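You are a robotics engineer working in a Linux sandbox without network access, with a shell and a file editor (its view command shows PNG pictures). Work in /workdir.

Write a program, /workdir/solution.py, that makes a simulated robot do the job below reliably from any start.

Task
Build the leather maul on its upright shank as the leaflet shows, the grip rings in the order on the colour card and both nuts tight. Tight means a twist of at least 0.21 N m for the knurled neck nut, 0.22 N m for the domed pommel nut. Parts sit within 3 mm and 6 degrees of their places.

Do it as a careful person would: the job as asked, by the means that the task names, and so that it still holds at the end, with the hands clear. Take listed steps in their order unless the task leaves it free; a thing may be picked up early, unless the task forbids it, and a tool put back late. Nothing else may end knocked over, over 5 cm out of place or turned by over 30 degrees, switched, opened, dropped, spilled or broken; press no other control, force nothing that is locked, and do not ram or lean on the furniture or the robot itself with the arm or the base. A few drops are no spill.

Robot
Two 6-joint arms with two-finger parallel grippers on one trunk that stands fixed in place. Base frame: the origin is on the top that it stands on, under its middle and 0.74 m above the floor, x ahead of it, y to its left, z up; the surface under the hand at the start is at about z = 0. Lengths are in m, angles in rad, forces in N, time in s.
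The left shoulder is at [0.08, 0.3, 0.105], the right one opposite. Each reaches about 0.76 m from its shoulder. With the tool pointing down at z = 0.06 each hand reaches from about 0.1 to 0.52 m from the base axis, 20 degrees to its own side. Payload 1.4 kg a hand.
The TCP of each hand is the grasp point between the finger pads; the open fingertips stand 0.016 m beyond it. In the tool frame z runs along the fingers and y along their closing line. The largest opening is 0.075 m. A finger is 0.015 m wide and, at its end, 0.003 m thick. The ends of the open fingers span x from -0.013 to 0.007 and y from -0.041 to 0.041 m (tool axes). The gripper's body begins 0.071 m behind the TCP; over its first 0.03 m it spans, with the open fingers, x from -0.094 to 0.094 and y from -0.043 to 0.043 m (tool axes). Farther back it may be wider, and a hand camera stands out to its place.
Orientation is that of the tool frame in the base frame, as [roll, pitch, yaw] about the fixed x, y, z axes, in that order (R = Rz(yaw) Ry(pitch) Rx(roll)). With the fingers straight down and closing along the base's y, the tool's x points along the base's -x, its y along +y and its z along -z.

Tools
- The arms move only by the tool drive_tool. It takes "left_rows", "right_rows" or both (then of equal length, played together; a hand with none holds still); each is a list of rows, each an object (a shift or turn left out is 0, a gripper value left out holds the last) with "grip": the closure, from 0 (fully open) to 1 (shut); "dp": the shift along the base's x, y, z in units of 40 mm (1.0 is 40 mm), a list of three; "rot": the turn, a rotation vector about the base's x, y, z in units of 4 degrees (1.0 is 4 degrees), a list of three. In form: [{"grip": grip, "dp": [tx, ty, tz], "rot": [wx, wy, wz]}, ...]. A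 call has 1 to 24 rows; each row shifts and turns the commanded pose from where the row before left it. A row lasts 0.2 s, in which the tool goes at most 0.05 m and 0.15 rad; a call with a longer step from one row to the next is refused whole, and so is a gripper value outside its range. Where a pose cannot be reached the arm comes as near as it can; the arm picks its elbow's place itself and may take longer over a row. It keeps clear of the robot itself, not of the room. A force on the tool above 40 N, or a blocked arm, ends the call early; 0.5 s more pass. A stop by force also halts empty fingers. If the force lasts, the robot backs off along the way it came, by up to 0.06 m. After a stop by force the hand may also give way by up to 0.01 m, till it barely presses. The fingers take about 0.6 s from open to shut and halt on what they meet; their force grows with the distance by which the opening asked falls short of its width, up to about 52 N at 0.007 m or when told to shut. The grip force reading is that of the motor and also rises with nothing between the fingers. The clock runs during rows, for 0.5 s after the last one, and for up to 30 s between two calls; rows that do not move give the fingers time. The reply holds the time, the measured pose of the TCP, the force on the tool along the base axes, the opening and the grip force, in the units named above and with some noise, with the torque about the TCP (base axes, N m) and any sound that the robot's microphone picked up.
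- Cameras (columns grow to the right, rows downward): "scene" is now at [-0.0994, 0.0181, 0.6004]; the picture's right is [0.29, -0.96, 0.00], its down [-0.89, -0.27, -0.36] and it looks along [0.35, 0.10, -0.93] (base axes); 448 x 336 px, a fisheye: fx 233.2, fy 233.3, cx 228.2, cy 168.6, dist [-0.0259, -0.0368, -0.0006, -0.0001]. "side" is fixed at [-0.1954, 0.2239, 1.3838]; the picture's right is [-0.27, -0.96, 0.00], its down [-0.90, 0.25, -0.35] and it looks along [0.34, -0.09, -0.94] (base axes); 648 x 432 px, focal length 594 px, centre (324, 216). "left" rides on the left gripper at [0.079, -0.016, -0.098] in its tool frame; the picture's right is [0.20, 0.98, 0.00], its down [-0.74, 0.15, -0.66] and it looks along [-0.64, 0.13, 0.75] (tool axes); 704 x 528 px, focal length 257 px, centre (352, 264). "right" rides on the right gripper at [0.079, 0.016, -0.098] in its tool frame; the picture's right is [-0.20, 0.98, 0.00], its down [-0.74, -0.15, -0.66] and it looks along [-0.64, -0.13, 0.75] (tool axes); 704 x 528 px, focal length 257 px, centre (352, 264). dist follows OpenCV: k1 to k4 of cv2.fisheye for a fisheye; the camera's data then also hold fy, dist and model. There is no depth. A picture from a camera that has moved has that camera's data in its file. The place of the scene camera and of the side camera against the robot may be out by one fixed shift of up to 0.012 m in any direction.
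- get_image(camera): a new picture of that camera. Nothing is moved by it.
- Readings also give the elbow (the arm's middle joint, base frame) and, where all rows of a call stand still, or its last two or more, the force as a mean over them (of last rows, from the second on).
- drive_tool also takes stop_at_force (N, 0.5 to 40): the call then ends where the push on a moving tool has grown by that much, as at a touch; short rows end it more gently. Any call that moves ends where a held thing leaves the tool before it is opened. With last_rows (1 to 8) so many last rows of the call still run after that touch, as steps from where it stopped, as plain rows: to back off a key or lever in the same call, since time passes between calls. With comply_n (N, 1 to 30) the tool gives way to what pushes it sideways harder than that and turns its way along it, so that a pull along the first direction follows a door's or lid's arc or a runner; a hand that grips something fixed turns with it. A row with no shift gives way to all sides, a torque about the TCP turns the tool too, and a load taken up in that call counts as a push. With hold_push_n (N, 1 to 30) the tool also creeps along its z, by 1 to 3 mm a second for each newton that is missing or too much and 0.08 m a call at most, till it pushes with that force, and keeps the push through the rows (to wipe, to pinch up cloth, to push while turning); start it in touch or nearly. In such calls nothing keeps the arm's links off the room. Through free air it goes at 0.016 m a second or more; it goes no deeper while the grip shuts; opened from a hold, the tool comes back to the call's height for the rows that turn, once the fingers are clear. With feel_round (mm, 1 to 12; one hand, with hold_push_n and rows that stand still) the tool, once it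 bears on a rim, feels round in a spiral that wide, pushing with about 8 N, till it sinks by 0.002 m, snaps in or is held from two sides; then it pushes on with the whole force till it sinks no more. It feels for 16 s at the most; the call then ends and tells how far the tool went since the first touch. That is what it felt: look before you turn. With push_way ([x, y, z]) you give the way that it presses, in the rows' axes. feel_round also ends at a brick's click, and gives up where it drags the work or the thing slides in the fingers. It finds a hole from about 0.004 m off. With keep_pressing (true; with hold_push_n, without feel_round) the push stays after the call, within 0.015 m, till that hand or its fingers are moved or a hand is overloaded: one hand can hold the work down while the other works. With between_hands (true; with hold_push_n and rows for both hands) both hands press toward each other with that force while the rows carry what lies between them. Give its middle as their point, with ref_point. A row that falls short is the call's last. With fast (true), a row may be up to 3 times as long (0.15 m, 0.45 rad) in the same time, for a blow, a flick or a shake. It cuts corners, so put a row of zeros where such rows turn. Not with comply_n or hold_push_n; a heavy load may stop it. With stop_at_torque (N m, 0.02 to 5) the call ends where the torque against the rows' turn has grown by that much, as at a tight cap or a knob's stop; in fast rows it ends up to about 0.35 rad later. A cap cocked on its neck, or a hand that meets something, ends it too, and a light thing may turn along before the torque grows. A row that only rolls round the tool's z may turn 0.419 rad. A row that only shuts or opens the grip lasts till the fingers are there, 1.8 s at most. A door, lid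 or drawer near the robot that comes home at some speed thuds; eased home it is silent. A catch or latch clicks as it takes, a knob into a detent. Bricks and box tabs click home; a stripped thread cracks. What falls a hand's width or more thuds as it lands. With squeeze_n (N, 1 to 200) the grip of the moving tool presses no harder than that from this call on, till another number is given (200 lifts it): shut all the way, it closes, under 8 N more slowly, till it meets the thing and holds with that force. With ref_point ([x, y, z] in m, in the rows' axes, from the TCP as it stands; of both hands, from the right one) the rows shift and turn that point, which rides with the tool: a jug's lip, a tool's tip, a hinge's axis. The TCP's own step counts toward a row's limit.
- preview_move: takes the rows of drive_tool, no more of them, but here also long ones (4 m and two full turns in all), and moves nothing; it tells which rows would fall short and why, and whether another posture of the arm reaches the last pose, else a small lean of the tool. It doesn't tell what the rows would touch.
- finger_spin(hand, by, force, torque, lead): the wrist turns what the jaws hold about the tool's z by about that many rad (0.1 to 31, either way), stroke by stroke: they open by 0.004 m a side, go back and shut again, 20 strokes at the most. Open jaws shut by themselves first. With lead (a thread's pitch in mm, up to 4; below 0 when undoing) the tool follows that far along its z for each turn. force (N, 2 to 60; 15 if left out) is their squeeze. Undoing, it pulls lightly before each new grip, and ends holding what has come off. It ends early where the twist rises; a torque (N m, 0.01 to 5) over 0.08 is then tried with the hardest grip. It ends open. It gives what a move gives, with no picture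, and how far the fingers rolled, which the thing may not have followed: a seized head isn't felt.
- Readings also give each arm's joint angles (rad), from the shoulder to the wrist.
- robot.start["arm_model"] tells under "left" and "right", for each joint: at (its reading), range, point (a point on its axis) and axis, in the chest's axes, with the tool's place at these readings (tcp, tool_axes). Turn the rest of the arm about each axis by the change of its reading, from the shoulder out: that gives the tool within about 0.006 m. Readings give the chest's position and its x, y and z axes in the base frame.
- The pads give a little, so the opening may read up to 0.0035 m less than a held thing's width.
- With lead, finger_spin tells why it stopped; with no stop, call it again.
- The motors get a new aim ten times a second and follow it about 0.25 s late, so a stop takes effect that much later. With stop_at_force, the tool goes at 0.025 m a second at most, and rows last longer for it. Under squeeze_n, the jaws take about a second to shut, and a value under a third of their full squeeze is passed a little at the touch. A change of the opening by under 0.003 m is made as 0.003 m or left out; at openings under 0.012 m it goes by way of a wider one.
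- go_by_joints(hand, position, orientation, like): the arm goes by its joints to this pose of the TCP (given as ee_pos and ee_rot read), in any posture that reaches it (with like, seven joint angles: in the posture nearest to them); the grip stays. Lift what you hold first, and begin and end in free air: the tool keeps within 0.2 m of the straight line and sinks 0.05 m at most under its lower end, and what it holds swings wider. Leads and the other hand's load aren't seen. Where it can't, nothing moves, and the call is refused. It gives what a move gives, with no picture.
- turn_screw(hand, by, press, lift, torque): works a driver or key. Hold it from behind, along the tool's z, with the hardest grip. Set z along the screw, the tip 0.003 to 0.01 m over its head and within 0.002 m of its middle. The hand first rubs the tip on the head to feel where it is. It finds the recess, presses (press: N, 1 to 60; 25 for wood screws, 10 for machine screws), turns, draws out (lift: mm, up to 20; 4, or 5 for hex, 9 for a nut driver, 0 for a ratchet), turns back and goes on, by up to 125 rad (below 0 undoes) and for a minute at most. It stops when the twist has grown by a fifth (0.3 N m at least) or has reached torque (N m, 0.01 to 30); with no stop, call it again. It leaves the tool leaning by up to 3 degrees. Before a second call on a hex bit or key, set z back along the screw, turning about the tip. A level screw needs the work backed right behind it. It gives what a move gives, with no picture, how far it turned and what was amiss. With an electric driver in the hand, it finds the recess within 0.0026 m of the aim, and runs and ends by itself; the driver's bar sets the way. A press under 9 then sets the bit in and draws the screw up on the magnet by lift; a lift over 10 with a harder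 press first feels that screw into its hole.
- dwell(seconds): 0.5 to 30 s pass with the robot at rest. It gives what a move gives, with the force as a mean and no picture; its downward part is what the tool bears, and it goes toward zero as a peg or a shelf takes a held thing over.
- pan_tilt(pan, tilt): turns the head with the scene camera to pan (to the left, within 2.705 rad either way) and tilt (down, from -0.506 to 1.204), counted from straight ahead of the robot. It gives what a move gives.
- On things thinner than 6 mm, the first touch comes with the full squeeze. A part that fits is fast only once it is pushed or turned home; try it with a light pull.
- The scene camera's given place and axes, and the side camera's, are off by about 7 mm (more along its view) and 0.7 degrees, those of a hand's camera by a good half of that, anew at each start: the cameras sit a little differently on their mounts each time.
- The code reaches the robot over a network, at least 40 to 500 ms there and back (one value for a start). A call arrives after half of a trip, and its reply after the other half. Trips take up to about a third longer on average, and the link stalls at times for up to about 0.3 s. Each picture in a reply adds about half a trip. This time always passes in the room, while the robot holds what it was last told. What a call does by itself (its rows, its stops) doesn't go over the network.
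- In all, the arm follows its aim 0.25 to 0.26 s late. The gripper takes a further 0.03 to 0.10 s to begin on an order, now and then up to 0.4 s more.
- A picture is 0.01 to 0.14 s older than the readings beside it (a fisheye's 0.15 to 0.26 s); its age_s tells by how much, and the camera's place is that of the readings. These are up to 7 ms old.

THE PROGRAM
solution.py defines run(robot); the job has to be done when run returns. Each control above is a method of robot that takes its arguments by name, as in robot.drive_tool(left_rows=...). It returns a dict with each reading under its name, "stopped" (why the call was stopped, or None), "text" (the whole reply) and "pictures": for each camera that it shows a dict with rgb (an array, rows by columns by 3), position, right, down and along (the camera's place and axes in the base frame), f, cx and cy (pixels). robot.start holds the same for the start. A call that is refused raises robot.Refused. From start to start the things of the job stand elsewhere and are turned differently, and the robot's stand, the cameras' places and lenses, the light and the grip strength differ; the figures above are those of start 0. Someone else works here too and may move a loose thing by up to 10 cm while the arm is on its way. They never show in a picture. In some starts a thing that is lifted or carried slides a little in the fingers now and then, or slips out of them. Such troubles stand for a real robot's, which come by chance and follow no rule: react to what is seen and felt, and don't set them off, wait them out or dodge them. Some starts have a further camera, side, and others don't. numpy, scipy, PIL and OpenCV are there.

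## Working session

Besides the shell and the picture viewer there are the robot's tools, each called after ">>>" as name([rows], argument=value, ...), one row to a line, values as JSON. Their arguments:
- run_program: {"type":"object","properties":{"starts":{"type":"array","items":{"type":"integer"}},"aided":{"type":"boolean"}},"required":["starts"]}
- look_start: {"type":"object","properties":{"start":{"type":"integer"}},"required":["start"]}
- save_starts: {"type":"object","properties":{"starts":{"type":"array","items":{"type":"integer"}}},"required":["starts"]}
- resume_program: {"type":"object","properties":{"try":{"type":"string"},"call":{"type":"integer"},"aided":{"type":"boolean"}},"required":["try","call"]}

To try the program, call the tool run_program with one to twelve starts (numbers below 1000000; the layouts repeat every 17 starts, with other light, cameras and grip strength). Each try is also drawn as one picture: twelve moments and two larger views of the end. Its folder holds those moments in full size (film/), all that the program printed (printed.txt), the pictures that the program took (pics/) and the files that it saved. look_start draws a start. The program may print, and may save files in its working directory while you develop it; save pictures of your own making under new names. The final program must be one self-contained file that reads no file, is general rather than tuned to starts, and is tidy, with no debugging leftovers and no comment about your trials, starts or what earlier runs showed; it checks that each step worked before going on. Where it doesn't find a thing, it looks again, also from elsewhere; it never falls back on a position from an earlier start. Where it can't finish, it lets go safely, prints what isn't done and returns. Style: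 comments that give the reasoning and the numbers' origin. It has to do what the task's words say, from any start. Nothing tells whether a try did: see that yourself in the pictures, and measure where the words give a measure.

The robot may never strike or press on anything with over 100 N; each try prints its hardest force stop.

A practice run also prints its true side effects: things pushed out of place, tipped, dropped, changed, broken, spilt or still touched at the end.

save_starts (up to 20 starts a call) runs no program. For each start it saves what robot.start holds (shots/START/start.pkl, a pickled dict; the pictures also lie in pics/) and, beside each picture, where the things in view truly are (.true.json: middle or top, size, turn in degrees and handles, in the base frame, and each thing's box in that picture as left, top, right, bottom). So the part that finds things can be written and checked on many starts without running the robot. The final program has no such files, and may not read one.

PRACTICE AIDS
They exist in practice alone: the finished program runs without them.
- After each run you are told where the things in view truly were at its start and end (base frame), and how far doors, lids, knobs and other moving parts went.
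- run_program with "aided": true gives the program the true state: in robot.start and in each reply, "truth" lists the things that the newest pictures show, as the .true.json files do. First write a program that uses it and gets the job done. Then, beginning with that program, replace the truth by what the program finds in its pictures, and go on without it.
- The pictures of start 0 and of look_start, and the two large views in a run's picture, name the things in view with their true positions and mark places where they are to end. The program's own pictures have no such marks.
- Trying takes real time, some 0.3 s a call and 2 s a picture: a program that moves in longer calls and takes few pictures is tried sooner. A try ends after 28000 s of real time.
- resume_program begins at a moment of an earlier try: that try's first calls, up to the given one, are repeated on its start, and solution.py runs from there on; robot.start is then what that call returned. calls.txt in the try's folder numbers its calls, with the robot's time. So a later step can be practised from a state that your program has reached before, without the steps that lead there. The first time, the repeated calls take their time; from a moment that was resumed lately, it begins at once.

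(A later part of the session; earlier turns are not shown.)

```bash
cd /workdir/src; cat p3_see.py p4_map.py
```

```text
from p2_room import *  # build


# ---------------------------------------------------------------------------- pictures

def contrast(a, b):
    """Difference of two tones. Brightness counts half, since shadows and glare change it too."""
    d = a - b
    return norm(d - 0.5 * d.mean(-1, keepdims=True))


def chroma(tone):
    return tone - tone.mean(-1, keepdims=True)


def sample(image, uv):
    """The image's values at an array of places. OpenCV wants them as a block of short rows."""
    count = uv.size // 2
    block = np.zeros((count // 1024 + 1, 1024, 2), np.float32)
    block.reshape(-1, 2)[:count] = uv.reshape(-1, 2)
    values = cv2.remap(image, block, None, cv2.INTER_LINEAR, borderMode=cv2.BORDER_REPLICATE)
    return values.reshape(-1, *image.shape[2:])[:count].reshape(uv.shape[:-1] + image.shape[2:])


class View:
    """A picture and the place it was taken from.

    Tones are logarithms of the pixel values, so their differences do not depend on the
    light's strength or the camera's colour cast. `table` tells how much each pixel has the
    table's colour, which is taken from this picture, starting from the guess given.
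    """

    def __init__(self, picture, arm=None, table_colour=None):
        self.tone = np.log(cv2.GaussianBlur(picture["rgb"].astype(np.float32), (0, 0), 0.7) + 8)
        self.size = np.array(self.tone.shape[1::-1])
        self.f = np.array([picture["f"], picture.get("fy", picture["f"])])
        self.centre = np.array([picture["cx"], picture["cy"]]) - 0.5
        self.fisheye = picture.get("dist")
        self.p, self.R = picture_pose(picture)
        self.arm = arm
        if arm:
            R = self.R @ arm.eye_axes.T
            self.q = arm.ik(self.p - R @ arm.eye, R)[0]
            self.p, self.R = arm.camera(self.q)
        self._find_table(table_colour)

    def _find_table(self, colour):
        colours = chroma(self.tone)
        if colour is None:
            ahead = at_height(grid(np.linspace(0.1, 0.4, 30), np.linspace(-0.25, 0.25, 50)), 0)
            colour = np.median(sample(colours, self.project(ahead)), 0)
        some = colours[::4, ::4].reshape(-1, 3)
        for width in (0.10, 0.07, 0.05):
            near = norm(some - colour) < width
            colour = np.median(some[near], 0) if near.sum() > 50 else colour
        # Glare pales the table to about half of its colour; deep shade strengthens it a little.
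        share = np.clip(colours @ colour / (colour @ colour + 1e-6), 0.55, 1.3)
        self.table = np.exp(-0.5 * (norm(colours - share[..., None] * colour) / 0.045) ** 2).astype(np.float32)
        self.table_colour = colour
        # Paper has no more colour than warm light gives it, and is not much darker than the table even in shade.
        level = self.tone.mean(-1)
        level -= np.average(level, weights=self.table ** 4 + 1e-9)
        self.paper = (1 - self.table) * np.exp(-(norm(colours) / 0.32) ** 4) * np.clip(2 + 4 * level, 0, 1)
        self.paper = self.paper.astype(np.float32)

    def project(self, points):
        d = (points - self.p) @ self.R
        if self.fisheye is None:
            return self.centre + self.f * d[..., :2] / np.maximum(d[..., 2:], 1e-3)
        angle = np.arctan2(norm(d[..., :2]), d[..., 2])[..., None]
        bent = angle * np.polyval([*self.fisheye[::-1], 1], np.minimum(angle, 1.1) ** 2)
        return self.centre + self.f * unit(d[..., :2]) * bent

    def shows(self, uv, border=2):
        inside = ((uv > border) & (uv < self.size - 1 - border)).all(-1)
        # A fisheye's picture is black beyond 0.92 focal lengths from its middle.
        return inside if self.fisheye is None else inside & (norm((uv - self.centre) / self.f) < 0.92)

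    def outline(self, points, count=48):
        """Evenly spread places on the outline of a convex body: in space, in the picture, and
        the outward normals in the picture."""
        uv = self.project(points)
        hull = cv2.convexHull(uv.astype(np.float32), returnPoints=False)[:, 0]
        hull = np.r_[hull, hull[0]]
        way = np.r_[0, np.cumsum(norm(np.diff(uv[hull], axis=0)))]
        stations = (np.arange(count) + 0.5) / count * way[-1]
        rim = np.stack([np.interp(stations, way, column) for column in points[hull].T], 1)
        uv = self.project(rim)
        normals = unit(np.roll(uv, -1, 0) - np.roll(uv, 1, 0))[:, ::-1] * [1, -1]
        return rim, uv, normals * np.sign(((uv - uv.mean(0)) * normals).sum())

    def edges(self, uv, normals, reach):
        """Offset (px) and strength of the best edge within reach along each normal. Edges with
        table on their outer side come first, which passes over a part's inner rim."""
        steps = np.arange(-reach - 1.5, reach + 1.6, 0.25)
        places = uv[:, None] + steps[:, None] * normals[:, None]
        profile = sample(self.tone, places)
        strength, steps = contrast(profile[:, 8:], profile[:, :-8]), steps[4:-4]
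        outside = sample(self.table, places[:, 4:-4] + 3 * normals[:, None])
        peaks = strength >= np.maximum(np.roll(strength, 1, 1), np.roll(strength, -1, 1))
        merit = np.sqrt(strength) * peaks * (0.3 + outside) * (1 - 0.3 * (steps / reach) ** 2)
        best = np.argmax(merit[:, 2:-2], 1) + 2
        before, peak, after = (strength[np.arange(len(uv)), best + k] for k in (-2, 0, 2))
        between = 0.25 * (before - after) / np.minimum(before - 2 * peak + after, -1e-6)
        return steps[best] + between.clip(-0.5, 0.5), peak

    def fit(self, shape, centre, reach=0.005):
        """Move an upright part until its outline lies on edges. Returns its centre and the share
        of the outline that found an edge."""
        centre = np.array(centre)
        for narrowing in (1, 0.5, 0.3):
            pixels = max(self.f[0] / max((centre - self.p) @ self.R[:, 2], 0.05) * reach * narrowing, 1.5)
            rim, uv, normals = self.outline(shape.points + centre)
            offsets, strength = self.edges(uv, normals, pixels)
            slopes = ((self.project(rim + 1e-4 * np.eye(3)[:, None]) - uv) * normals).sum(-1).T / 1e-4
            weight = trust = np.minimum(strength / 0.12, 1) * self.shows(uv)
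            for _ in range(5):
                move = np.linalg.solve((slopes.T * weight) @ slopes + 100 * np.eye(3), (slopes.T * weight) @ offsets)
                miss = offsets - slopes @ move
                weight = trust / (1 + (miss / (0.4 * pixels)) ** 2) ** 2
            centre += move
        return centre, np.mean(trust * np.exp(-0.5 * (miss / 0.6) ** 2))

    def bore(self, top):
        """Middle and radius of the dark bore near `top` in a part's top face; the radius is 0
        if no round dark spot is there."""
        spots = at_height(grid(*[np.linspace(-0.014, 0.014, 41)] * 2), 0)
        r = norm(spots)
        face = sample(self.tone, self.project(top + spots)).mean(-1).reshape(41, 41)
        dip = cv2.GaussianBlur(face, (0, 0), 7) - cv2.GaussianBlur(face, (0, 0), 3.5)
        top = top + spots[np.argmax(np.where(r < 0.007, dip.ravel(), -1))]
        for _ in range(3):
            light = np.exp(sample(self.tone, self.project(top + spots))).mean(-1)
            dark = (1 - light / np.median(light[(r > 0.0095) & (r < 0.013)]))[r < 0.009]
            depth = max(np.percentile(dark, 97), 0.01)
            share = np.clip((dark / depth - 0.3) / 0.4, 1e-6, 1)
            top = top + share @ spots[r < 0.009] / share.sum()
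        radius = 0.009 * np.sqrt(share.mean())
        # Of all spots of one area, a disc lies closest round its middle.
        scatter = np.sqrt(2 * share @ r[r < 0.009] ** 2 / share.sum()) / radius
        return top, radius * (depth > 0.35 and scatter < 1.07 and 0.003 < radius < 0.0075)

    def finger_ray(self, side):
        """Direction (camera axes) in which the first corner of a finger is seen, or None."""
        p, R = self.arm.tool(self.q)
        corners = p + self.arm.finger(side) @ R.T
        _, uv, normals = self.outline(corners, 80)
        tip = self.project(corners[0])
        uv, normals = (each[norm(uv - tip) < 24] for each in (uv, normals))
        shifts = grid(*[np.arange(-26.0, 27)] * 2)
        inner, outer = (sample(self.tone, shifts[:, None] + uv + k * normals) for k in (-2, 2))
        # The finger is even in tone, and darker than nearly all that lies behind it.
        score = (np.tanh(contrast(inner, outer) / 0.15) * np.sign((outer - inner).mean(-1))).mean(1)
        score -= np.tanh(inner.mean(-1).std(1))
        shift = shifts[np.argmax(score)]
        for reach in (3, 2):
            shift = shift + np.linalg.lstsq(normals, self.edges(uv + shift, normals, reach)[0].clip(-1.5, 1.5))[0]
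        return unit(np.r_[(tip + shift - self.centre) / self.f, 1]) if score.max() > 0.75 else None

    def round_things(self):
        """Centres of places where the outline of a part has a different tone inside and an even
        table all round outside, best first."""
        pixel, corner = 0.002, np.array([-0.15, -0.85])
        table = at_height(corner + np.stack(np.meshgrid(np.arange(520), np.arange(850)), -1) * pixel, 0)
        from_above = sample(np.dstack([self.tone, self.table]), self.project(table))
        from_above = cv2.GaussianBlur(from_above, (0, 0), 1)
        places = table[::2, :440:2]
        rays = places - self.p
        # Flatter than 22 degrees a part is too few pixels deep to be placed well.
        usable = self.shows(self.project(places)) & (norm(rays) < self.p[2] / np.sin(22 * DEG))
        around = np.linspace(0, 2 * np.pi, 12, endpoint=False)
        outward = np.c_[np.cos(around), np.sin(around)][:, None]
        found = []
        for shape in (RING, WIDE_WASHER, HEAD):
            rim = rays[usable][:, :2] + shape.radius * outward
            # The outline is the top rim on the far side and the bottom rim on the near side.
            z = np.where((rim * outward).sum(-1) > 0, shape.height, 0)
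            rim = self.p[:2] + rim * (self.p[2] / np.maximum(self.p[2] - z, 0.005))[..., None] - corner
            inner, outer = (sample(from_above, (rim + side * outward) / pixel) for side in (-0.005, 0.005))
            parted = np.tanh(contrast(inner[..., :3], outer[..., :3]) / 0.2) * np.sqrt(outer[..., 3])
            parted = np.maximum(parted, outer[..., 3] - inner[..., 3])
            uneven = np.tanh(contrast(outer[..., :3], np.roll(outer[..., :3], 1, 0)) / 0.3)
            score = np.zeros(usable.shape)
            score[usable] = (parted - 0.4 * uneven).mean(0)
            score = cv2.GaussianBlur(score, (0, 0), 0.6)
            peaks = (score > 0.35) & (score == maximum_filter(score, 7))
            found += [(s, shape, at_height(place, shape.middle)) for s, place in zip(score[peaks], places[peaks])]
        return sorted(found, key=lambda item: -item[0])

    def colour_of(self, shape, centre):
        """Colour of a part: its chroma against the table's, and its brightness against the
        table around it. Neither depends on the camera or the light."""
        uv = self.outline(shape.points + centre, 32)[1]
        middle = uv.mean(0)
        inside = sample(self.tone, middle + (uv - middle) * np.linspace(0.45, 0.85, 5)[:, None, None]).reshape(-1, 3)
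        around = middle + (uv - middle) * np.array([1.6, 2.0])[:, None, None]
        level = np.average(sample(self.tone, around).mean(-1), weights=sample(self.table, around) + 1e-6)
        # Sheen only ever pales a colour, so the more colourful half of the pixels is the truer.
        strength = norm(chroma(inside))
        tone = np.median(inside[strength >= np.median(strength)], 0)
        return chroma(tone) - self.table_colour + tone.mean() - level

    def across(self, point):
        """The level direction square to the line of sight."""
        return unit(np.cross(point - self.p, UP))

    def rod(self, xy, lowest, reach):
        """How far across the line of sight the shank's top stands from xy, and how clearly.
        The bright steel mirrors its surroundings, so its edges are faint and are summed along
        each 6 mm of it before their strength is taken."""
        pixel, heights = 0.0002, np.arange(TIP - 0.003, lowest, -0.001)
        offsets = np.arange(-reach - 0.006, reach + 0.006, pixel)
        points = at_height(xy, 0) + heights[:, None, None] * UP + offsets[:, None] * self.across(at_height(xy, TIP))
        strip = cv2.blur(sample(self.tone, self.project(points)), (1, 6))
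        half = int(1.2 * norm(points[0, 0] - self.p) / self.f[0] / pixel)
        edge = np.sqrt(contrast(np.roll(strip, half, 1), np.roll(strip, -half, 1))).mean(0)
        width = round(ROD / pixel)
        score = (np.roll(edge, width) * np.roll(edge, -width))[abs(offsets) < reach]
        return offsets[abs(offsets) < reach][np.argmax(score)], score.max()

    def seek(self, points, shifts, hidden=(), keep=lambda rim: True):
        """For each shift in space, how well the outline of a body lies on edges (0 to 1). Left
        out are the places behind the `hidden` bodies, and those that `keep` rejects."""
        rim, uv, normals = self.outline(points, 96)
        free = self.shows(uv) & keep(rim)
        for body in hidden:
            hull = cv2.convexHull(self.project(body).astype(np.float32))
            free &= [cv2.pointPolygonTest(hull, tuple(place), True) < -2 for place in uv]
        uv = self.project(rim[free] + shifts[:, None])
        inner, outer = (sample(self.tone, uv + k * normals[free]) for k in (-1.2, 1.2))
        return np.tanh(contrast(inner, outer) / 0.25).sum(1) / max(free.sum(), 20)

    def value(self, layer, points):
        uv = self.project(points)
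        return sample(layer, uv) * self.shows(uv)


# A template is a list of groups of point pairs, in a box's own axes: a function that gives the
# worth of a pair in a view, the pairs' inner points and their outer points.

def paper_on_table(view, inner, outer):
    return view.value(view.paper, inner) * view.value(view.table, outer)


def paper_edge(view, inner, outer):
    step = contrast(sample(view.tone, view.project(inner)), sample(view.tone, view.project(outer)))
    return view.value(view.paper, inner) * np.maximum(view.value(view.table, outer), 0.7 * np.tanh(step / 0.2))


def print_on_paper(view, inner, outer):
    step = contrast(sample(view.tone, view.project(inner)), sample(view.tone, view.project(outer)))
    return np.tanh(step / 0.4) * view.value(view.paper, outer)


def board_on_table(view, inner, outer):
    unlike = [norm(chroma(sample(view.tone, view.project(points))) - view.table_colour) for points in (inner, outer)]
    return np.clip((unlike[0] - unlike[1]) / 0.3, 0, 1) * view.shows(view.project(outer))


def sign_template(size, slack):
    sign = Sign((0, 0), 0, size)
    half, length = size[1] / 2, (size[2] - 0.002) / np.cos(LEAN)
    across, up = np.linspace(-0.85, 0.85, 6) * half, np.linspace(0.015, 0.12, 6)
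    groups = [(paper_on_table, sign.face(across, 0.003 + slack), sign.face(across, 0) - [slack, 0, 0]),
              (paper_edge, sign.face(across, length - slack), sign.face(across, length + slack))]
< truncated lines 266-288 >
...ps.append((board_on_table, inner @ turn(2, quarter * np.pi / 2).T, outer @ turn(2, quarter * np.pi / 2).T))
    return groups


def best_pose(views, template, poses):
    """The x, y, yaw among `poses` that fits the template best, and how well (0 to 1). Every
    group has to fit, but one that is hidden does not rule a pose out."""
    score = np.ones(len(poses))
    for worth, inner, outer in template:
        axes, origin = np.swapaxes(turn(2, poses[:, 2]), 1, 2), at_height(poses, 0)[:, None]
        score *= 0.1 + 0.9 * np.mean([worth(v, origin + inner @ axes, origin + outer @ axes).mean(1) for v in views], 0)
        kept = np.argsort(-score)[:max(len(poses) // 4, 3000)]
        poses, score = poses[kept], score[kept]
    return poses[0], score[0] ** (1 / len(template))
from p3_see import *  # build


# ---------------------------------------------------------------------------- the map

class Sighting:
    """One part in one hand picture. `ray` (camera axes) points at its bore, or where none
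    shows at its middle; `level` is that point's share of the part's height."""

    def __init__(self, view, shape, centre, fit):
        top, bore = view.bore(centre + UP * shape.middle)
        if not bore and shape is not HEAD:
            as_pommel, pommel_fit = view.fit(POMMEL, view.p + (centre - view.p) * POMMEL.radius / shape.radius)
            if pommel_fit > fit:
                shape, centre, fit = POMMEL, as_pommel, pommel_fit
        self.arm, self.q, self.shape, self.fit = view.arm, view.q, shape, fit
        self.level = 1 if bore else 0.5
        self.ray = unit(((top if bore else centre) - view.p) @ view.R)
        self.angles = np.array([shape.radius, bore]) / norm(centre - view.p)
        self.colour = view.colour_of(shape, centre)
        self.locate(shape)

    def locate(self, shape):
        """Place, range, radius and bore that follow if such a part stands on the table."""
        eye, axes = self.arm.camera(self.q)
        ray = axes @ self.ray
        self.range = (eye[2] - shape.height * self.level) / max(-ray[2], 0.1)
        self.xy = (eye + ray * self.range)[:2]
        self.radius, self.bore = self.angles * norm(at_height(self.xy, shape.middle) - eye)


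class Thing:
    """A loose part on the table. Its place is expected within `doubt` of `anchor`."""

    def __init__(self, xy, shape, doubt):
        self.xy, self.shape = xy, shape
        self.anchor, self.doubt = xy, doubt
        self.sightings = []
        self.known = False                # whether its colour, too, has told its shape

    def typical(self, feature):
        """Median of a feature over the five nearest sightings."""
        return np.median([feature(s) for s in sorted(self.sightings, key=lambda s: s.range)[:5]], 0)

    def unlike(self, shape):
        """Squared misfit of the measured sizes to a shape. The outline is good to 1.5 mm and
        the bore to 0.6 mm; in a dark part the bore does not always show."""
        bores = [s.bore for s in self.sightings if s.bore]
        holed = len(bores) / len(self.sightings)
        cost = min(((self.typical(lambda s: s.radius) - shape.radius) / 0.0015) ** 2, 4 if shape is NECK_NUT else 25)
        cost += 20 * abs(self.typical(lambda s: s.shape is HEAD) - (shape is HEAD))
        if not shape.bore:
            return cost + 12 * holed
        return cost + (min(((np.median(bores) - shape.bore) / 0.0006) ** 2, 9) if bores else 0) + 4 * (1 - holed)


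# Colours as tones less that of white paper.
BRASS = np.array([0.35, 0.17, -0.52])
STEEL = np.zeros(3)


def unlike_colour(colour, shape, wanted):
    """Squared misfit of a part's colour. Hue is steady from view to view; its strength is not,
    least of all in metal, whose brightness tells nothing."""
    if wanted is None:
        return 0
    hue, miss = unit(chroma(wanted)), chroma(colour - wanted)
    strength = miss @ hue
    leeway = 0.06 + norm(chroma(wanted)) * (0.25 if shape is RING else 0.45)
    cost = (norm(miss - strength * hue) / (0.07 if shape is NECK_NUT else 0.035 + 0.1 * leeway)) ** 2
    cost += (strength / leeway) ** 2
    # The table, against which the parts' brightness is taken, has 0.5 of the paper's tone.
    return cost + (shape is RING) * (((colour - wanted).mean() - 0.45) / 0.4) ** 2


class Map(Room):
    """The room as the cameras find it. The parts on the table serve as landmarks, from which
    the true kinematics of both arms are estimated along with the parts' places."""

    def __init__(self, start):
        super().__init__(start)
        self.landmarks = []               # the things, and those that have since left their place
        self.table_colour = None
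        self.white = self.colours = None  # the card's paper, and the colour of each part in ORDER
        self.looks = {arm: 0 for arm in self.arms}
        self.fingers = {arm: [] for arm in self.arms}      # corners in tool axes, and rays to them

    def add(self, thing):
        self.things.append(thing)
        self.landmarks.append(thing)

    def outlines(self, view):
        """Shape, centre, fit and score of the round things in a picture that stand on free table."""
        found = []
        for score, size, start in view.round_things():
            if score < 0.45 or self.box_distance(at_height(start, 0)) < 0.006:
                continue
            if any(norm(start - place) < shape.radius + 0.7 * size.radius for shape, place in found):
                continue
            fits = []
            for shape in [HEAD] if size is HEAD else [RING, WIDE_WASHER]:
                centre, fit = view.fit(shape, start)
                # The fit takes the range from the size; for a true part that agrees with the table's.
                size_error = abs(np.log(norm(centre - view.p) / norm(start - view.p)))
                if fit > 0.35 and size_error < 0.25 and view.shows(view.outline(shape.points + centre)[1], 0).all():
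                    fits.append((fit - 2 * size_error, shape, centre, fit))
            if fits:
                _, shape, centre, fit = max(fits, key=lambda item: item[0])
                found.append((shape, start))
                yield shape, centre, fit, score

    def add_overview(self, view):
        """The head's camera is too coarse to tell parts apart, but shows where to look."""
        for shape, centre, fit, _ in self.outlines(view):
            place = view.p + (centre - view.p) * (view.p[2] - shape.middle) / (view.p[2] - centre[2])
            if fit > 0.5 and self.distance(place[None])[0] > 0.02:
                self.add(Thing(place[:2], shape, 0.04))

    def add_fingers(self, view):
        rays = [(view.arm.finger(side)[0], view.finger_ray(side)) for side in (1, -1)]
        if all(ray is not None for _, ray in rays):
            self.fingers[view.arm] = rays
            self.adjust()

    def read_card(self, view):
        """Take the rings' colours from the card; False if its stripes do not all show cleanly."""
        near = np.r_[self.card.xy, self.card.yaw] + grid(*[np.linspace(-1, 1, 21)] * 2, [-0.04, 0, 0.04]) * [0.02, 0.02, 1]
        pose = best_pose([view], stripes_template(0.003), near)[0]
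        pose, score = best_pose([view], stripes_template(0.0015), pose + grid(*[np.linspace(-1, 1, 7)] * 3) * [0.002, 0.002, 0.03])
        card = Sign(pose[:2], pose[2], CARD_SIZE)
        across = STRIPE_MIDDLE + np.linspace(-0.024, 0.024, 13)
        stripes = sample(view.tone, view.project(card.face(across, STRIPES[:, None])))
        paper = np.median(sample(view.tone, view.project(card.face(0.05, STRIPES))), 0)
        colours = np.median(stripes, 1)
        uneven = np.percentile(contrast(stripes, colours[:, None]), 80, axis=1).max()
        note('card', score, uneven, colours - paper)  # dev
        if score < 0.5 or uneven > 0.15:
            return False
        self.white = chroma(paper) - view.table_colour
        self.colours = [None, BRASS, STEEL, *(colours - paper), BRASS, BRASS]
        return True

    def assign(self, first):
        """The thing for each place in ORDER from `first` on; None where none fits."""
        things = [t for t in self.things if t.sightings]
        costs = np.full((len(ORDER) - first, len(things) + len(ORDER)), 25.0)
        for j, thing in enumerate(things):
            colour = thing.typical(lambda s: s.colour) - self.white
            costs[:, j] = [thing.unlike(shape) + unlike_colour(colour, shape, wanted)
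                           for shape, wanted in zip(ORDER[first:], self.colours[first:])]
        chosen = [things[j] if j < len(things) else None for j in linear_sum_assignment(costs)[1]]
        self.costs = costs[linear_sum_assignment(costs)]  # dev
        for shape, thing in zip(ORDER[first:], chosen):
            if thing:
                thing.shape, thing.known = shape, True
        return chosen

    def match(self, view, sightings):
        """The thing that each sighting shows, or None. Until an arm is calibrated its camera is
        turned by an unknown few degrees, so the turn that explains the most is taken."""
        things = [None] * len(sightings)
        if not sightings or not self.things:
            return things
        doubt = max(5 * 0.6 ** self.looks[view.arm], 0.4) * DEG
        turns = grid(*[np.linspace(-2, 2, 15)] * 3)
        rays = np.array([s.ray for s in sightings]) @ np.swapaxes(rot(turns * doubt) @ view.R, 1, 2)
        rises = np.array([[t.shape.height * s.level for t in self.things] for s in sightings])
        toward = at_height(np.array([[t.xy for t in self.things]] * len(sightings)), rises) - view.p
        vague = np.array([0.002 if t.sightings else 0.008 for t in self.things])
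        miss = norm(rays[:, :, None] - unit(toward)) / np.hypot(0.35 * doubt, vague / norm(toward))
        best = miss[np.argmax(np.exp(-0.5 * miss.min(2) ** 2).sum(1) - 0.15 * (turns ** 2).sum(1))]
        for i, j in zip(*linear_sum_assignment(np.minimum(best, 2.5))):
            if best[i, j] < 2.5:
                things[i] = self.things[j]
        return things

    def add_look(self, view):
        """Take in a hand's picture; returns the things seen in it."""
        outlines = list(self.outlines(view))
        sightings = [Sighting(view, *outline[:3]) for outline in outlines]
        things = self.match(view, sightings)
        for sighting, thing in zip(sightings, things):
            if thing:
                thing.sightings.append(sighting)
        self.looks[view.arm] += sum(map(bool, things)) >= 3
        self.adjust()
        view.p, view.R = view.arm.camera(view.q)
        seen = []
        for sighting, thing, (*_, score) in zip(sightings, things, outlines):
            if not thing or sighting not in thing.sightings:
                thing = self.discover(sighting) if score > 0.55 else None
            if thing:
                seen.append(thing)
        return seen

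    def discover(self, sighting):
        sighting.locate(sighting.shape)
        thing = Thing(sighting.xy, sighting.shape, 0.1)
        thing.sightings.append(sighting)
        if min(map(thing.unlike, ORDER)) > 6 or not sighting.bore and sighting.fit < 0.55:
            return None
        # Two parts cannot share a place: the one that was here has been moved, or was misplaced.
        self.things = [t for t in self.things if norm(t.xy - thing.xy) > 0.025]
        self.add(thing)
        return thing

    def adjust(self):
        """Least squares over all sightings for the arms' errors and the landmarks' places."""
        count = len(Arm.SPREAD)
        x = np.concatenate([arm.errors for arm in self.arms] + [t.xy for t in self.landmarks])
        prior = np.concatenate([Arm.USUAL] * 2 + [t.anchor for t in self.landmarks])
        stiffness = np.concatenate([Arm.SPREAD] * 2 + [[t.doubt] * 2 for t in self.landmarks]) ** -2.0
        terms = [self._terms(arm, k * count) for k, arm in enumerate(self.arms)]
        for _ in range(8):
            normal, pull = np.diag(stiffness), stiffness * (prior - x)
            for term in terms:
                miss, slopes, weight = term(x)
                normal += (slopes.T * weight) @ slopes
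                pull -= (slopes.T * weight) @ miss
            step = np.linalg.solve(normal, pull)
            x += step
            if abs(step).max() < 1e-5:
                break
        for k, arm in enumerate(self.arms):
            arm.errors = x[k * count:(k + 1) * count]
        for thing, xy in zip(self.landmarks, x[2 * count:].reshape(-1, 2)):
            thing.xy = xy
            for sighting in thing.sightings:
                sighting.locate(thing.shape)
            # A sighting that stays far off shows another part, or this one after a move.
            thing.sightings = [s for s in thing.sightings if norm(s.xy - xy) < 0.003 + 0.015 * s.range]
            if thing.sightings and not thing.known:
                thing.shape = min(ORDER, key=lambda shape: thing.unlike(shape) - (shape is RING))

    def _terms(self, arm, first):
        """A function that gives this arm's residuals, their slopes and their weights."""
        count = len(Arm.SPREAD)
        pairs = [(i, s) for i, t in enumerate(self.landmarks) for s in t.sightings if s.arm is arm]
        index = np.array([i for i, _ in pairs], int)
        q = np.array([s.q for _, s in pairs]).reshape(-1, 6)
        heights = np.array([self.landmarks[i].shape.height * s.level for i, s in pairs])
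        rays = np.array([s.ray for _, s in pairs] + [ray for _, ray in self.fingers[arm]]).reshape(-1, 3)
        corners = np.array([corner for corner, _ in self.fingers[arm]]).reshape(-1, 3)
        # A bore is found to 0.4 px, which is 0.0015 rad; an outline or a finger to twice that.
        noise = np.array([0.0015 / s.level for _, s in pairs] + [0.003] * len(corners))

        def misses(errors, xy):
            eye, axes = arm.camera(q, errors)
            to_parts = np.einsum("nj,njk->nk", at_height(xy, heights) - eye, axes)
            to_fingers = (corners - arm.eye - errors[14:17]) @ rot(errors[17:20]) @ arm.eye_axes
            return (unit(np.vstack([to_parts, to_fingers])) - rays) / noise[:, None]

        def term(x):
            errors, xy = x[first:first + count], x[2 * count:].reshape(-1, 2)[index]
            miss = misses(errors, xy)
            slopes = np.zeros(miss.shape + x.shape)
            for i, step in enumerate(1e-6 * np.eye(count)):
                slopes[..., first + i] = (misses(errors + step, xy) - miss) / 1e-6
            for i, step in enumerate(1e-6 * np.eye(2)):
                slopes[np.arange(len(q)), :, 2 * count + 2 * index + i] = (misses(errors, xy + step) - miss)[:len(q)] / 1e-6
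            # Sightings far outside the rest count less.
            weight = 1 / (1 + (norm(miss) / max(2, 2 * np.median([0, *norm(miss)]))) ** 2)
            weight[len(q):] = 1
            return miss.ravel(), slopes.reshape(-1, len(x)), np.repeat(weight, 3)

        return term
```

```bash
cd /workdir/src; cat p5_move.py p6_look.py
```

```text
from p4_map import *  # build


# ---------------------------------------------------------------------------- moving

class Mover:
    """Drives the arms along free paths."""

    MARGIN = 0.02      # the soft joints leave the tool up to about a centimetre off its path

    def __init__(self, robot, room):
        self.robot, self.room = robot, room

    def drive(self, arm, rows, **options):
        """Play the rows; returns why they were cut short, or None."""
        for first in range(0, len(rows), 24):
            reply = self.robot.drive_tool(**{arm.hand + "_rows": rows[first:first + 24]}, **options)
            for each in self.room.arms:
                each.read(reply)
            if reply["stopped"]:
                return reply["stopped"]
        return None

    def follow(self, arm, postures, **options):
        """Go through the postures, one row each, and come to rest. The rows count from where
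        the arm is read, so whatever the command was ahead of it (friction, load) is kept."""
        p, R = arm.fk(np.vstack([arm.q, postures]))
        turns = rotvec(R[1:] @ np.swapaxes(R[:-1], 1, 2))
        rows = [{"dp": (shift / 0.04).tolist(), "rot": (angle / (4 * DEG)).tolist()}
                for shift, angle in zip(np.diff(p, axis=0), turns)]
        return self.drive(arm, rows + [{}], **options)

    def grip(self, arm, gap, squeeze=None):
        options = {"squeeze_n": squeeze} if squeeze else {}
        self.drive(arm, [{"grip": float(np.clip(1 - gap / FULL_GAP, 0, 1))}], **options)

    def slide(self, arm, p, R, step=0.015):
        """Straight to the true pose p, R, by `step` a row."""
        p0, R0 = arm.tool()
        angle = rotvec(R @ R0.T)
        count = int(max(norm(p - p0) / step, norm(angle) / 0.1)) + 1
        part = np.arange(1, count + 1)[:, None] / count
        postures, room = arm.solve(p0 + part * (p - p0), rot(part * angle) @ R0)
        if room[-1] < -0.02:
            raise Trouble(f"the {arm.hand} arm cannot reach there")
        stopped = self.follow(arm, postures)
        if stopped:
            raise Trouble(f"the {arm.hand} arm was stopped ({stopped})")

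    def settle(self, arm, p, R, within, tries=5):
        """Repeat the last bit of a move until friction has let the tool arrive."""
        for _ in range(tries):
            if norm(arm.tool()[0] - p) < within:
                return True
            self.slide(arm, p, R)
        return norm(arm.tool()[0] - p) < within

    def route(self, arm, goal):
        """Postures through which straight joint moves lead to the goal, or None."""
        ends = np.array([arm.q, goal])
        at_ends = self.room.clearance(arm, ends) - 0.002

        def free(a, b):
            q = a + np.linspace(0, 1, 34)[1:-1, None, None] * (b - a)
            # Close to an end that is itself tight, the path only has to gain space gradually.
            needed = (at_ends + 0.04 * norm(q[..., None, :] - ends)).min(-1)
            return (self.room.clearance(arm, q) > np.minimum(needed, self.MARGIN)).all(0)

        if free(ends[:1], ends[1:])[0]:
            return [goal]
        detour = norm(arm.poses - ends[0]) + norm(arm.poses - goal)
        vias = arm.poses[np.argsort(detour)[:1500:3]]
        vias = vias[self.room.clearance(arm, vias) > 1.5 * self.MARGIN][:200]
        from_start, to_goal = [], []
        for first in range(0, len(vias), 20):
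            some = vias[first:first + 20]
            a, b = free(ends[0], some), free(some, goal)
            if (a & b).any():
                return [some[np.argmax(a & b)], goal]
            from_start += list(some[a])
            to_goal += list(some[b])
        for via in from_start[:15] if to_goal else []:
            joined = free(via, np.array(to_goal[:20]))
            if joined.any():
                return [via, to_goal[np.argmax(joined)], goal]
        return None

    def travel(self, arm, goal):
        """Go to the posture by a free route; False if there is none."""
        route = self.route(arm, goal)
        for q in route or []:
            p, R = arm.fk(np.linspace(arm.q, q, 30))
            length = norm(np.diff(p, axis=0)).max() * 29
            angle = norm(rotvec(R[1:] @ np.swapaxes(R[:-1], 1, 2))).max() * 29
            # Easing in and out peaks at pi/2 of the mean step; a row allows 0.05 m and 0.15 rad.
            count = int(np.pi / 2 * max(length / 0.04, angle / 0.14)) + 1
            eased = (1 - np.cos(np.pi * np.arange(1, count + 1) / count)) / 2
            stopped = self.follow(arm, arm.q + eased[:, None] * (q - arm.q))
            if stopped:
                raise Trouble(f"the {arm.hand} arm was stopped on its way ({stopped})")
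        return route is not None

    def go(self, arm, goal, within=0.0):
        """Travel to the posture, with the other arm moved aside if it is in the way."""
        if norm(arm.q - goal) < within or self.travel(arm, goal):
            return
        other = self.room.other(arm)
        self.make_way(other, np.linspace(arm.q, goal, 8))
        if not self.travel(arm, goal):
            raise Trouble(f"the {arm.hand} arm finds no free way")

    def rests(self, arm):
        """Postures with the hand drawn back over its own foot; the first points a little outward."""
        bearing = np.sign(arm.foot[1]) * np.array([25, 45, 65, 85, 5, -15]) * DEG
        p = arm.foot + np.c_[0.15 * np.cos(bearing), 0.15 * np.sin(bearing), np.full(6, 0.27)]
        return arm.solve(p, aim(bearing, np.full(6, 45 * DEG)))[0]

    def make_way(self, arm, postures):
        """Get this arm clear of the postures that the other one is about to take."""
        centres = self.room.other(arm).balls(postures)[0].reshape(-1, 3)
        radii = np.tile(self.room.other(arm).balls()[1], len(postures))
        choices = np.vstack([arm.q, self.rests(arm)])
        apart = np.array([(cdist(centres, c) - r - radii[:, None]).min() for c, r in map(arm.balls, choices)])
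        for k in np.argsort(-np.minimum(apart, 0.05), kind="stable"):
            if k == 0 or self.travel(arm, choices[k]):
                return

    def park(self, arm):
        return any(norm(arm.q - q) < 0.1 or self.travel(arm, q) for q in self.rests(arm))

    def go_to_best(self, arm, postures, merit, share=lambda q: 1):
        """Travel to the free posture with the most merit. `share` tells how much of a posture's
        merit holds; it is slow, so only the most promising ones are asked."""
        order = np.argsort(-merit)[:min(400, np.count_nonzero(merit > 0))]
        if len(order):
            order = order[self.room.clearance(arm, postures[order]) > 0.03]
        ranked = []
        for k in order[:80]:
            if len(ranked) > 3 and merit[k] < ranked[0][0]:
                break
            ranked = sorted(ranked + [(merit[k] * share(postures[k]), k)], reverse=True)
            ranked = [item for item in ranked if item[0] > 0]
        return any(self.travel(arm, postures[k]) for _, k in ranked[:5])
from p5_move import *  # build


# ---------------------------------------------------------------------------- finding things

# Places on the table that one of the arms can reach, 4 cm apart.
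CELLS = at_height(grid(np.arange(0, 0.62, 0.04), np.arange(-0.64, 0.65, 0.04)), 0.005)


class Finder(Mover):
    """Moves the cameras about and keeps the map up to date."""

    def picture(self, arm):
        return self.robot.get_image(camera=arm.hand)["pictures"][arm.hand]

    def view(self, arm):
        return View(self.picture(arm), arm, self.room.table_colour)

    def overview(self, pan=0.0, tilt=1.0):
        self.robot.pan_tilt(pan=pan, tilt=tilt)
        # The fisheye's picture is up to 0.26 s old, so the head has to rest first.
        self.robot.dwell(seconds=0.5)
        return View(self.robot.get_image(camera="scene")["pictures"]["scene"], None, self.room.table_colour)

    def raise_hands(self):
        """Nothing is known of the table yet, so the hands go straight up and then back."""
        for arm in self.room.arms:
            self.grip(arm, FULL_GAP)
            self.slide(arm, at_height(arm.tool()[0], 0.27), aim(0.0, 38 * DEG), step=0.03)
            self.slide(arm, *arm.tool(self.rests(arm)[0]), step=0.03)

    def find_fixtures(self):
        """The shank's plate, the card and the leaflet, roughly, from the head's camera."""
        far = np.arange(0.25, 0.76, 0.012), np.arange(-0.7, 0.71, 0.012), np.arange(-60, 61, 4) * DEG
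        near = np.arange(0.12, 0.55, 0.008), np.arange(-0.5, 0.51, 0.008), np.arange(-90, 90, 15) * DEG
        wanted = [(Box, PLATE, plate_template(PLATE, 0.008), grid(*near)),
                  (Sign, CARD_SIZE, sign_template(CARD_SIZE, 0.012), grid(*far)),
                  (Sign, LEAFLET_SIZE, sign_template(LEAFLET_SIZE, 0.012), grid(*far))]
        best, views = [(0, None)] * 3, []
        for pan, tilt in ((0, 1.0), (0.5, 0.9), (-0.5, 0.9), (0, 0.7)):
            views.append(self.overview(pan, tilt))
            self.room.table_colour = views[0].table_colour
            for k, (kind, size, template, poses) in enumerate(wanted):
                pose, score = best_pose(views[-1:], template, poses)
                if score > best[k][0]:
                    best[k] = score, kind(pose[:2], pose[2], size)
            note('fixtures', [(round(s, 2), b.xy, round(b.yaw / DEG)) for s, b in best])  # dev
            if min(score for score, _ in best) > 0.6:
                break
        for name, (score, _) in zip(("shank", "colour card", "leaflet"), best):
            if score < 0.45:
                raise Trouble(f"the {name} was not found")
        self.room.plate, self.room.card, self.room.leaflet = (box for _, box in best)
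        self.room.add_overview(views[0])

    def scan(self, arm, points, weights, used):
        """Look from where the most of these weighted points show well, and unlike the `used`
        postures. Returns the picture and how well each point showed, or None."""
        def quality(q):
            framed, rays = arm.frames(q, points)
            steep = -unit(rays)[..., 2]
            # Within 0.3 m a ring is over 27 px wide; at 0.5 m, or under 25 degrees, its bore is lost.
            return framed * np.clip((0.5 - norm(rays)) / 0.2, 0, 1) * np.clip((steep - 0.42) / 0.2, 0, 1)

        def share(q):
            worth = quality(q) * weights
            counted = worth > 0.02 * worth.max()
            return worth[counted] @ self.room.in_sight(arm, q, points[counted]) / worth.sum()

        postures = arm.poses[:2000]
        merit = quality(postures) @ weights
        for q in used:
            merit[norm(postures - q) < 0.5] = 0
        if not self.go_to_best(arm, postures, merit, share):
            return None
        used.append(arm.q)
        picture = self.picture(arm)
        seen = self.room.add_look(View(picture, arm, self.room.table_colour))
        note('scan', arm.hand, len(seen), 'of', len(self.room.things))  # dev
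        return picture, quality(arm.q) * self.room.in_sight(arm, arm.q, points)

    def survey(self):
        """Calibrate each arm on seven pictures of the parts, then refine the fixtures' places."""
        room, views = self.room, []
        boxes = room.plate, room.card, room.leaflet
        edges = [sign.face(np.array([-0.4, 0, 0.4]) * sign.size[1], 0.005) for sign in boxes[1:]]
        marks = np.vstack([[at_height(t.xy, 0.005) for t in (*room.things, room.plate)], *edges])
        points = np.vstack([marks, CELLS])
        for arm in room.arms:
            weights = np.r_[np.ones(len(marks)), 0.04 * np.exp(-(norm(CELLS[:, :2] - room.plate.xy) / 0.35) ** 2)]
            used, pictures = [], []
            while len(used) < 7 or room.looks[arm] < 5 and len(used) < 12:
                picture, shown = self.scan(arm, points, weights, used) or (None, None)
                if picture is None:
                    break
                pictures.append(picture)
                weights *= 1 - 0.5 * shown
            if room.looks[arm] < 3:
                raise Trouble(f"the {arm.hand} hand sees too few parts to be calibrated")
            # In the median of the pictures only the fingers stay sharp.
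            room.add_fingers(View(dict(pictures[0], rgb=np.median([p["rgb"] for p in pictures], 0)), arm, room.table_colour))
            views += [(picture, arm) for picture in pictures]
            self.park(arm)
        views = [View(picture, arm, room.table_colour) for picture, arm in views]
        for box, template in zip(boxes, (plate_template, sign_template, sign_template)):
            pose = np.r_[box.xy, box.yaw]
            for slack, span in ((0.006, 0.036), (0.003, 0.006), (0.0015, 0.002)):
                around = grid(*[np.linspace(-span, span, 13)] * 2, np.linspace(-1, 1, 7) * min(span / box.size[1] * 2, 0.2))
                pose, score = best_pose(views, template(box.size, slack), pose + around)
            note('refined', score, (pose[:2] - box.xy) * 1e3, (pose[2] - box.yaw) / DEG, pose[:2] * 1e3)  # dev
            box.xy, box.yaw = pose[:2], pose[2]
        room.doubt = 0.0
        note('fingers', [len(f) for f in room.fingers.values()])  # dev

    def look_at(self, arm, points, merit, used=(), depth=0.035):
        """Take the arm to where all the points are in view, which lie at most `depth` inside
        what is looked at. `merit` rates lines of sight."""
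        framed, rays = arm.frames(arm.poses, points)
        merit = framed.all(1) * merit(rays.mean(1)) * (1 - 0.05 * norm(arm.poses - arm.q))
        for q in used:
            merit[norm(arm.poses - q) < 0.6] = 0
        return self.go_to_best(arm, arm.poses, merit, lambda q: self.room.in_sight(arm, q, points, depth).all())

    def inspect(self, arm, thing):
        """Whether the part shows at its place from a good viewpoint."""
        middle = at_height(thing.xy, thing.shape.middle)
        points = middle + 0.8 * thing.shape.bulk * np.vstack([UP, turn(2, np.arange(4) * np.pi / 2)[:, 0]])

        def merit(ray):
            return np.exp(-((norm(ray) - 0.2) / 0.1) ** 2) * np.clip(-unit(ray)[:, 2] - 0.5, 0, 0.3)

        return self.look_at(arm, points, merit, depth=2 * thing.shape.bulk) and thing in self.room.add_look(self.view(arm))

    def read_card(self):
        room = self.room
        corners = room.card.face(np.array([-0.04, 0.06, -0.04, 0.06]), np.array([0.02, 0.02, 0.13, 0.13]))
        facing = unit(np.cross(corners[2] - corners[0], corners[1] - corners[0]))
        for arm in sorted(room.arms, key=lambda arm: norm(arm.foot[:2] - room.card.xy)):
            used = []
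            while len(used) < 3 and self.look_at(arm, corners, lambda ray: unit(ray) @ facing * 0.2 / np.maximum(norm(ray), 0.2), used):
                used.append(arm.q)
                if room.read_card(self.view(arm)):
                    return
            self.park(arm)
        raise Trouble("the colour card could not be read")

    def find(self, index, near=None):
        """The part for this place in the order. If the map has none, the table is searched:
        first `near` where one was lost, then wherever the head's camera shows something new."""
        room = self.room
        unseen = np.ones(len(CELLS))
        used = {arm: [] for arm in room.arms}
        for look in range(24):
            thing = room.assign(index)[0]
            note('assign', room.costs.round(0))  # dev
            if thing:
                return thing
            if look % 8 == (0 if near is None else 2):
                for arm in room.arms:
                    self.park(arm)
                for pan in (0, 0.6, -0.6)[:1 + 2 * (look > 2)]:
                    room.add_overview(self.overview(pan, 1.1))
            hints = [t for t in room.things if not t.sightings]
            weights = np.exp(-(norm(CELLS[:, :2] - room.plate.xy) / 0.4) ** 2)
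            if near is not None:
                weights += 10 * np.exp(-(norm(CELLS[:, :2] - near) / 0.12) ** 2)
            points = np.vstack([CELLS, *(at_height(t.xy, 0.005) for t in hints)])
            weights = np.r_[weights * unseen, np.full(len(hints), 30)]
            focus = weights @ points / weights.sum()
            # The nearer arm takes two looks out of three.
            arm = sorted(room.arms, key=lambda arm: norm(arm.foot - focus))[look % 3 == 2]
            self.park(room.other(arm))
            _, shown = self.scan(arm, points, weights, used[arm]) or (None, np.zeros(len(points)))
            unseen *= 1 - 0.85 * shown[:len(CELLS)]
            ruled_out = [t for t, well in zip(hints, shown[len(CELLS):]) if well > 0.5 and not t.sightings]
            room.things = [t for t in room.things if t not in ruled_out]
        raise Trouble(f"the {ORDER[index].name} is nowhere to be seen")
```

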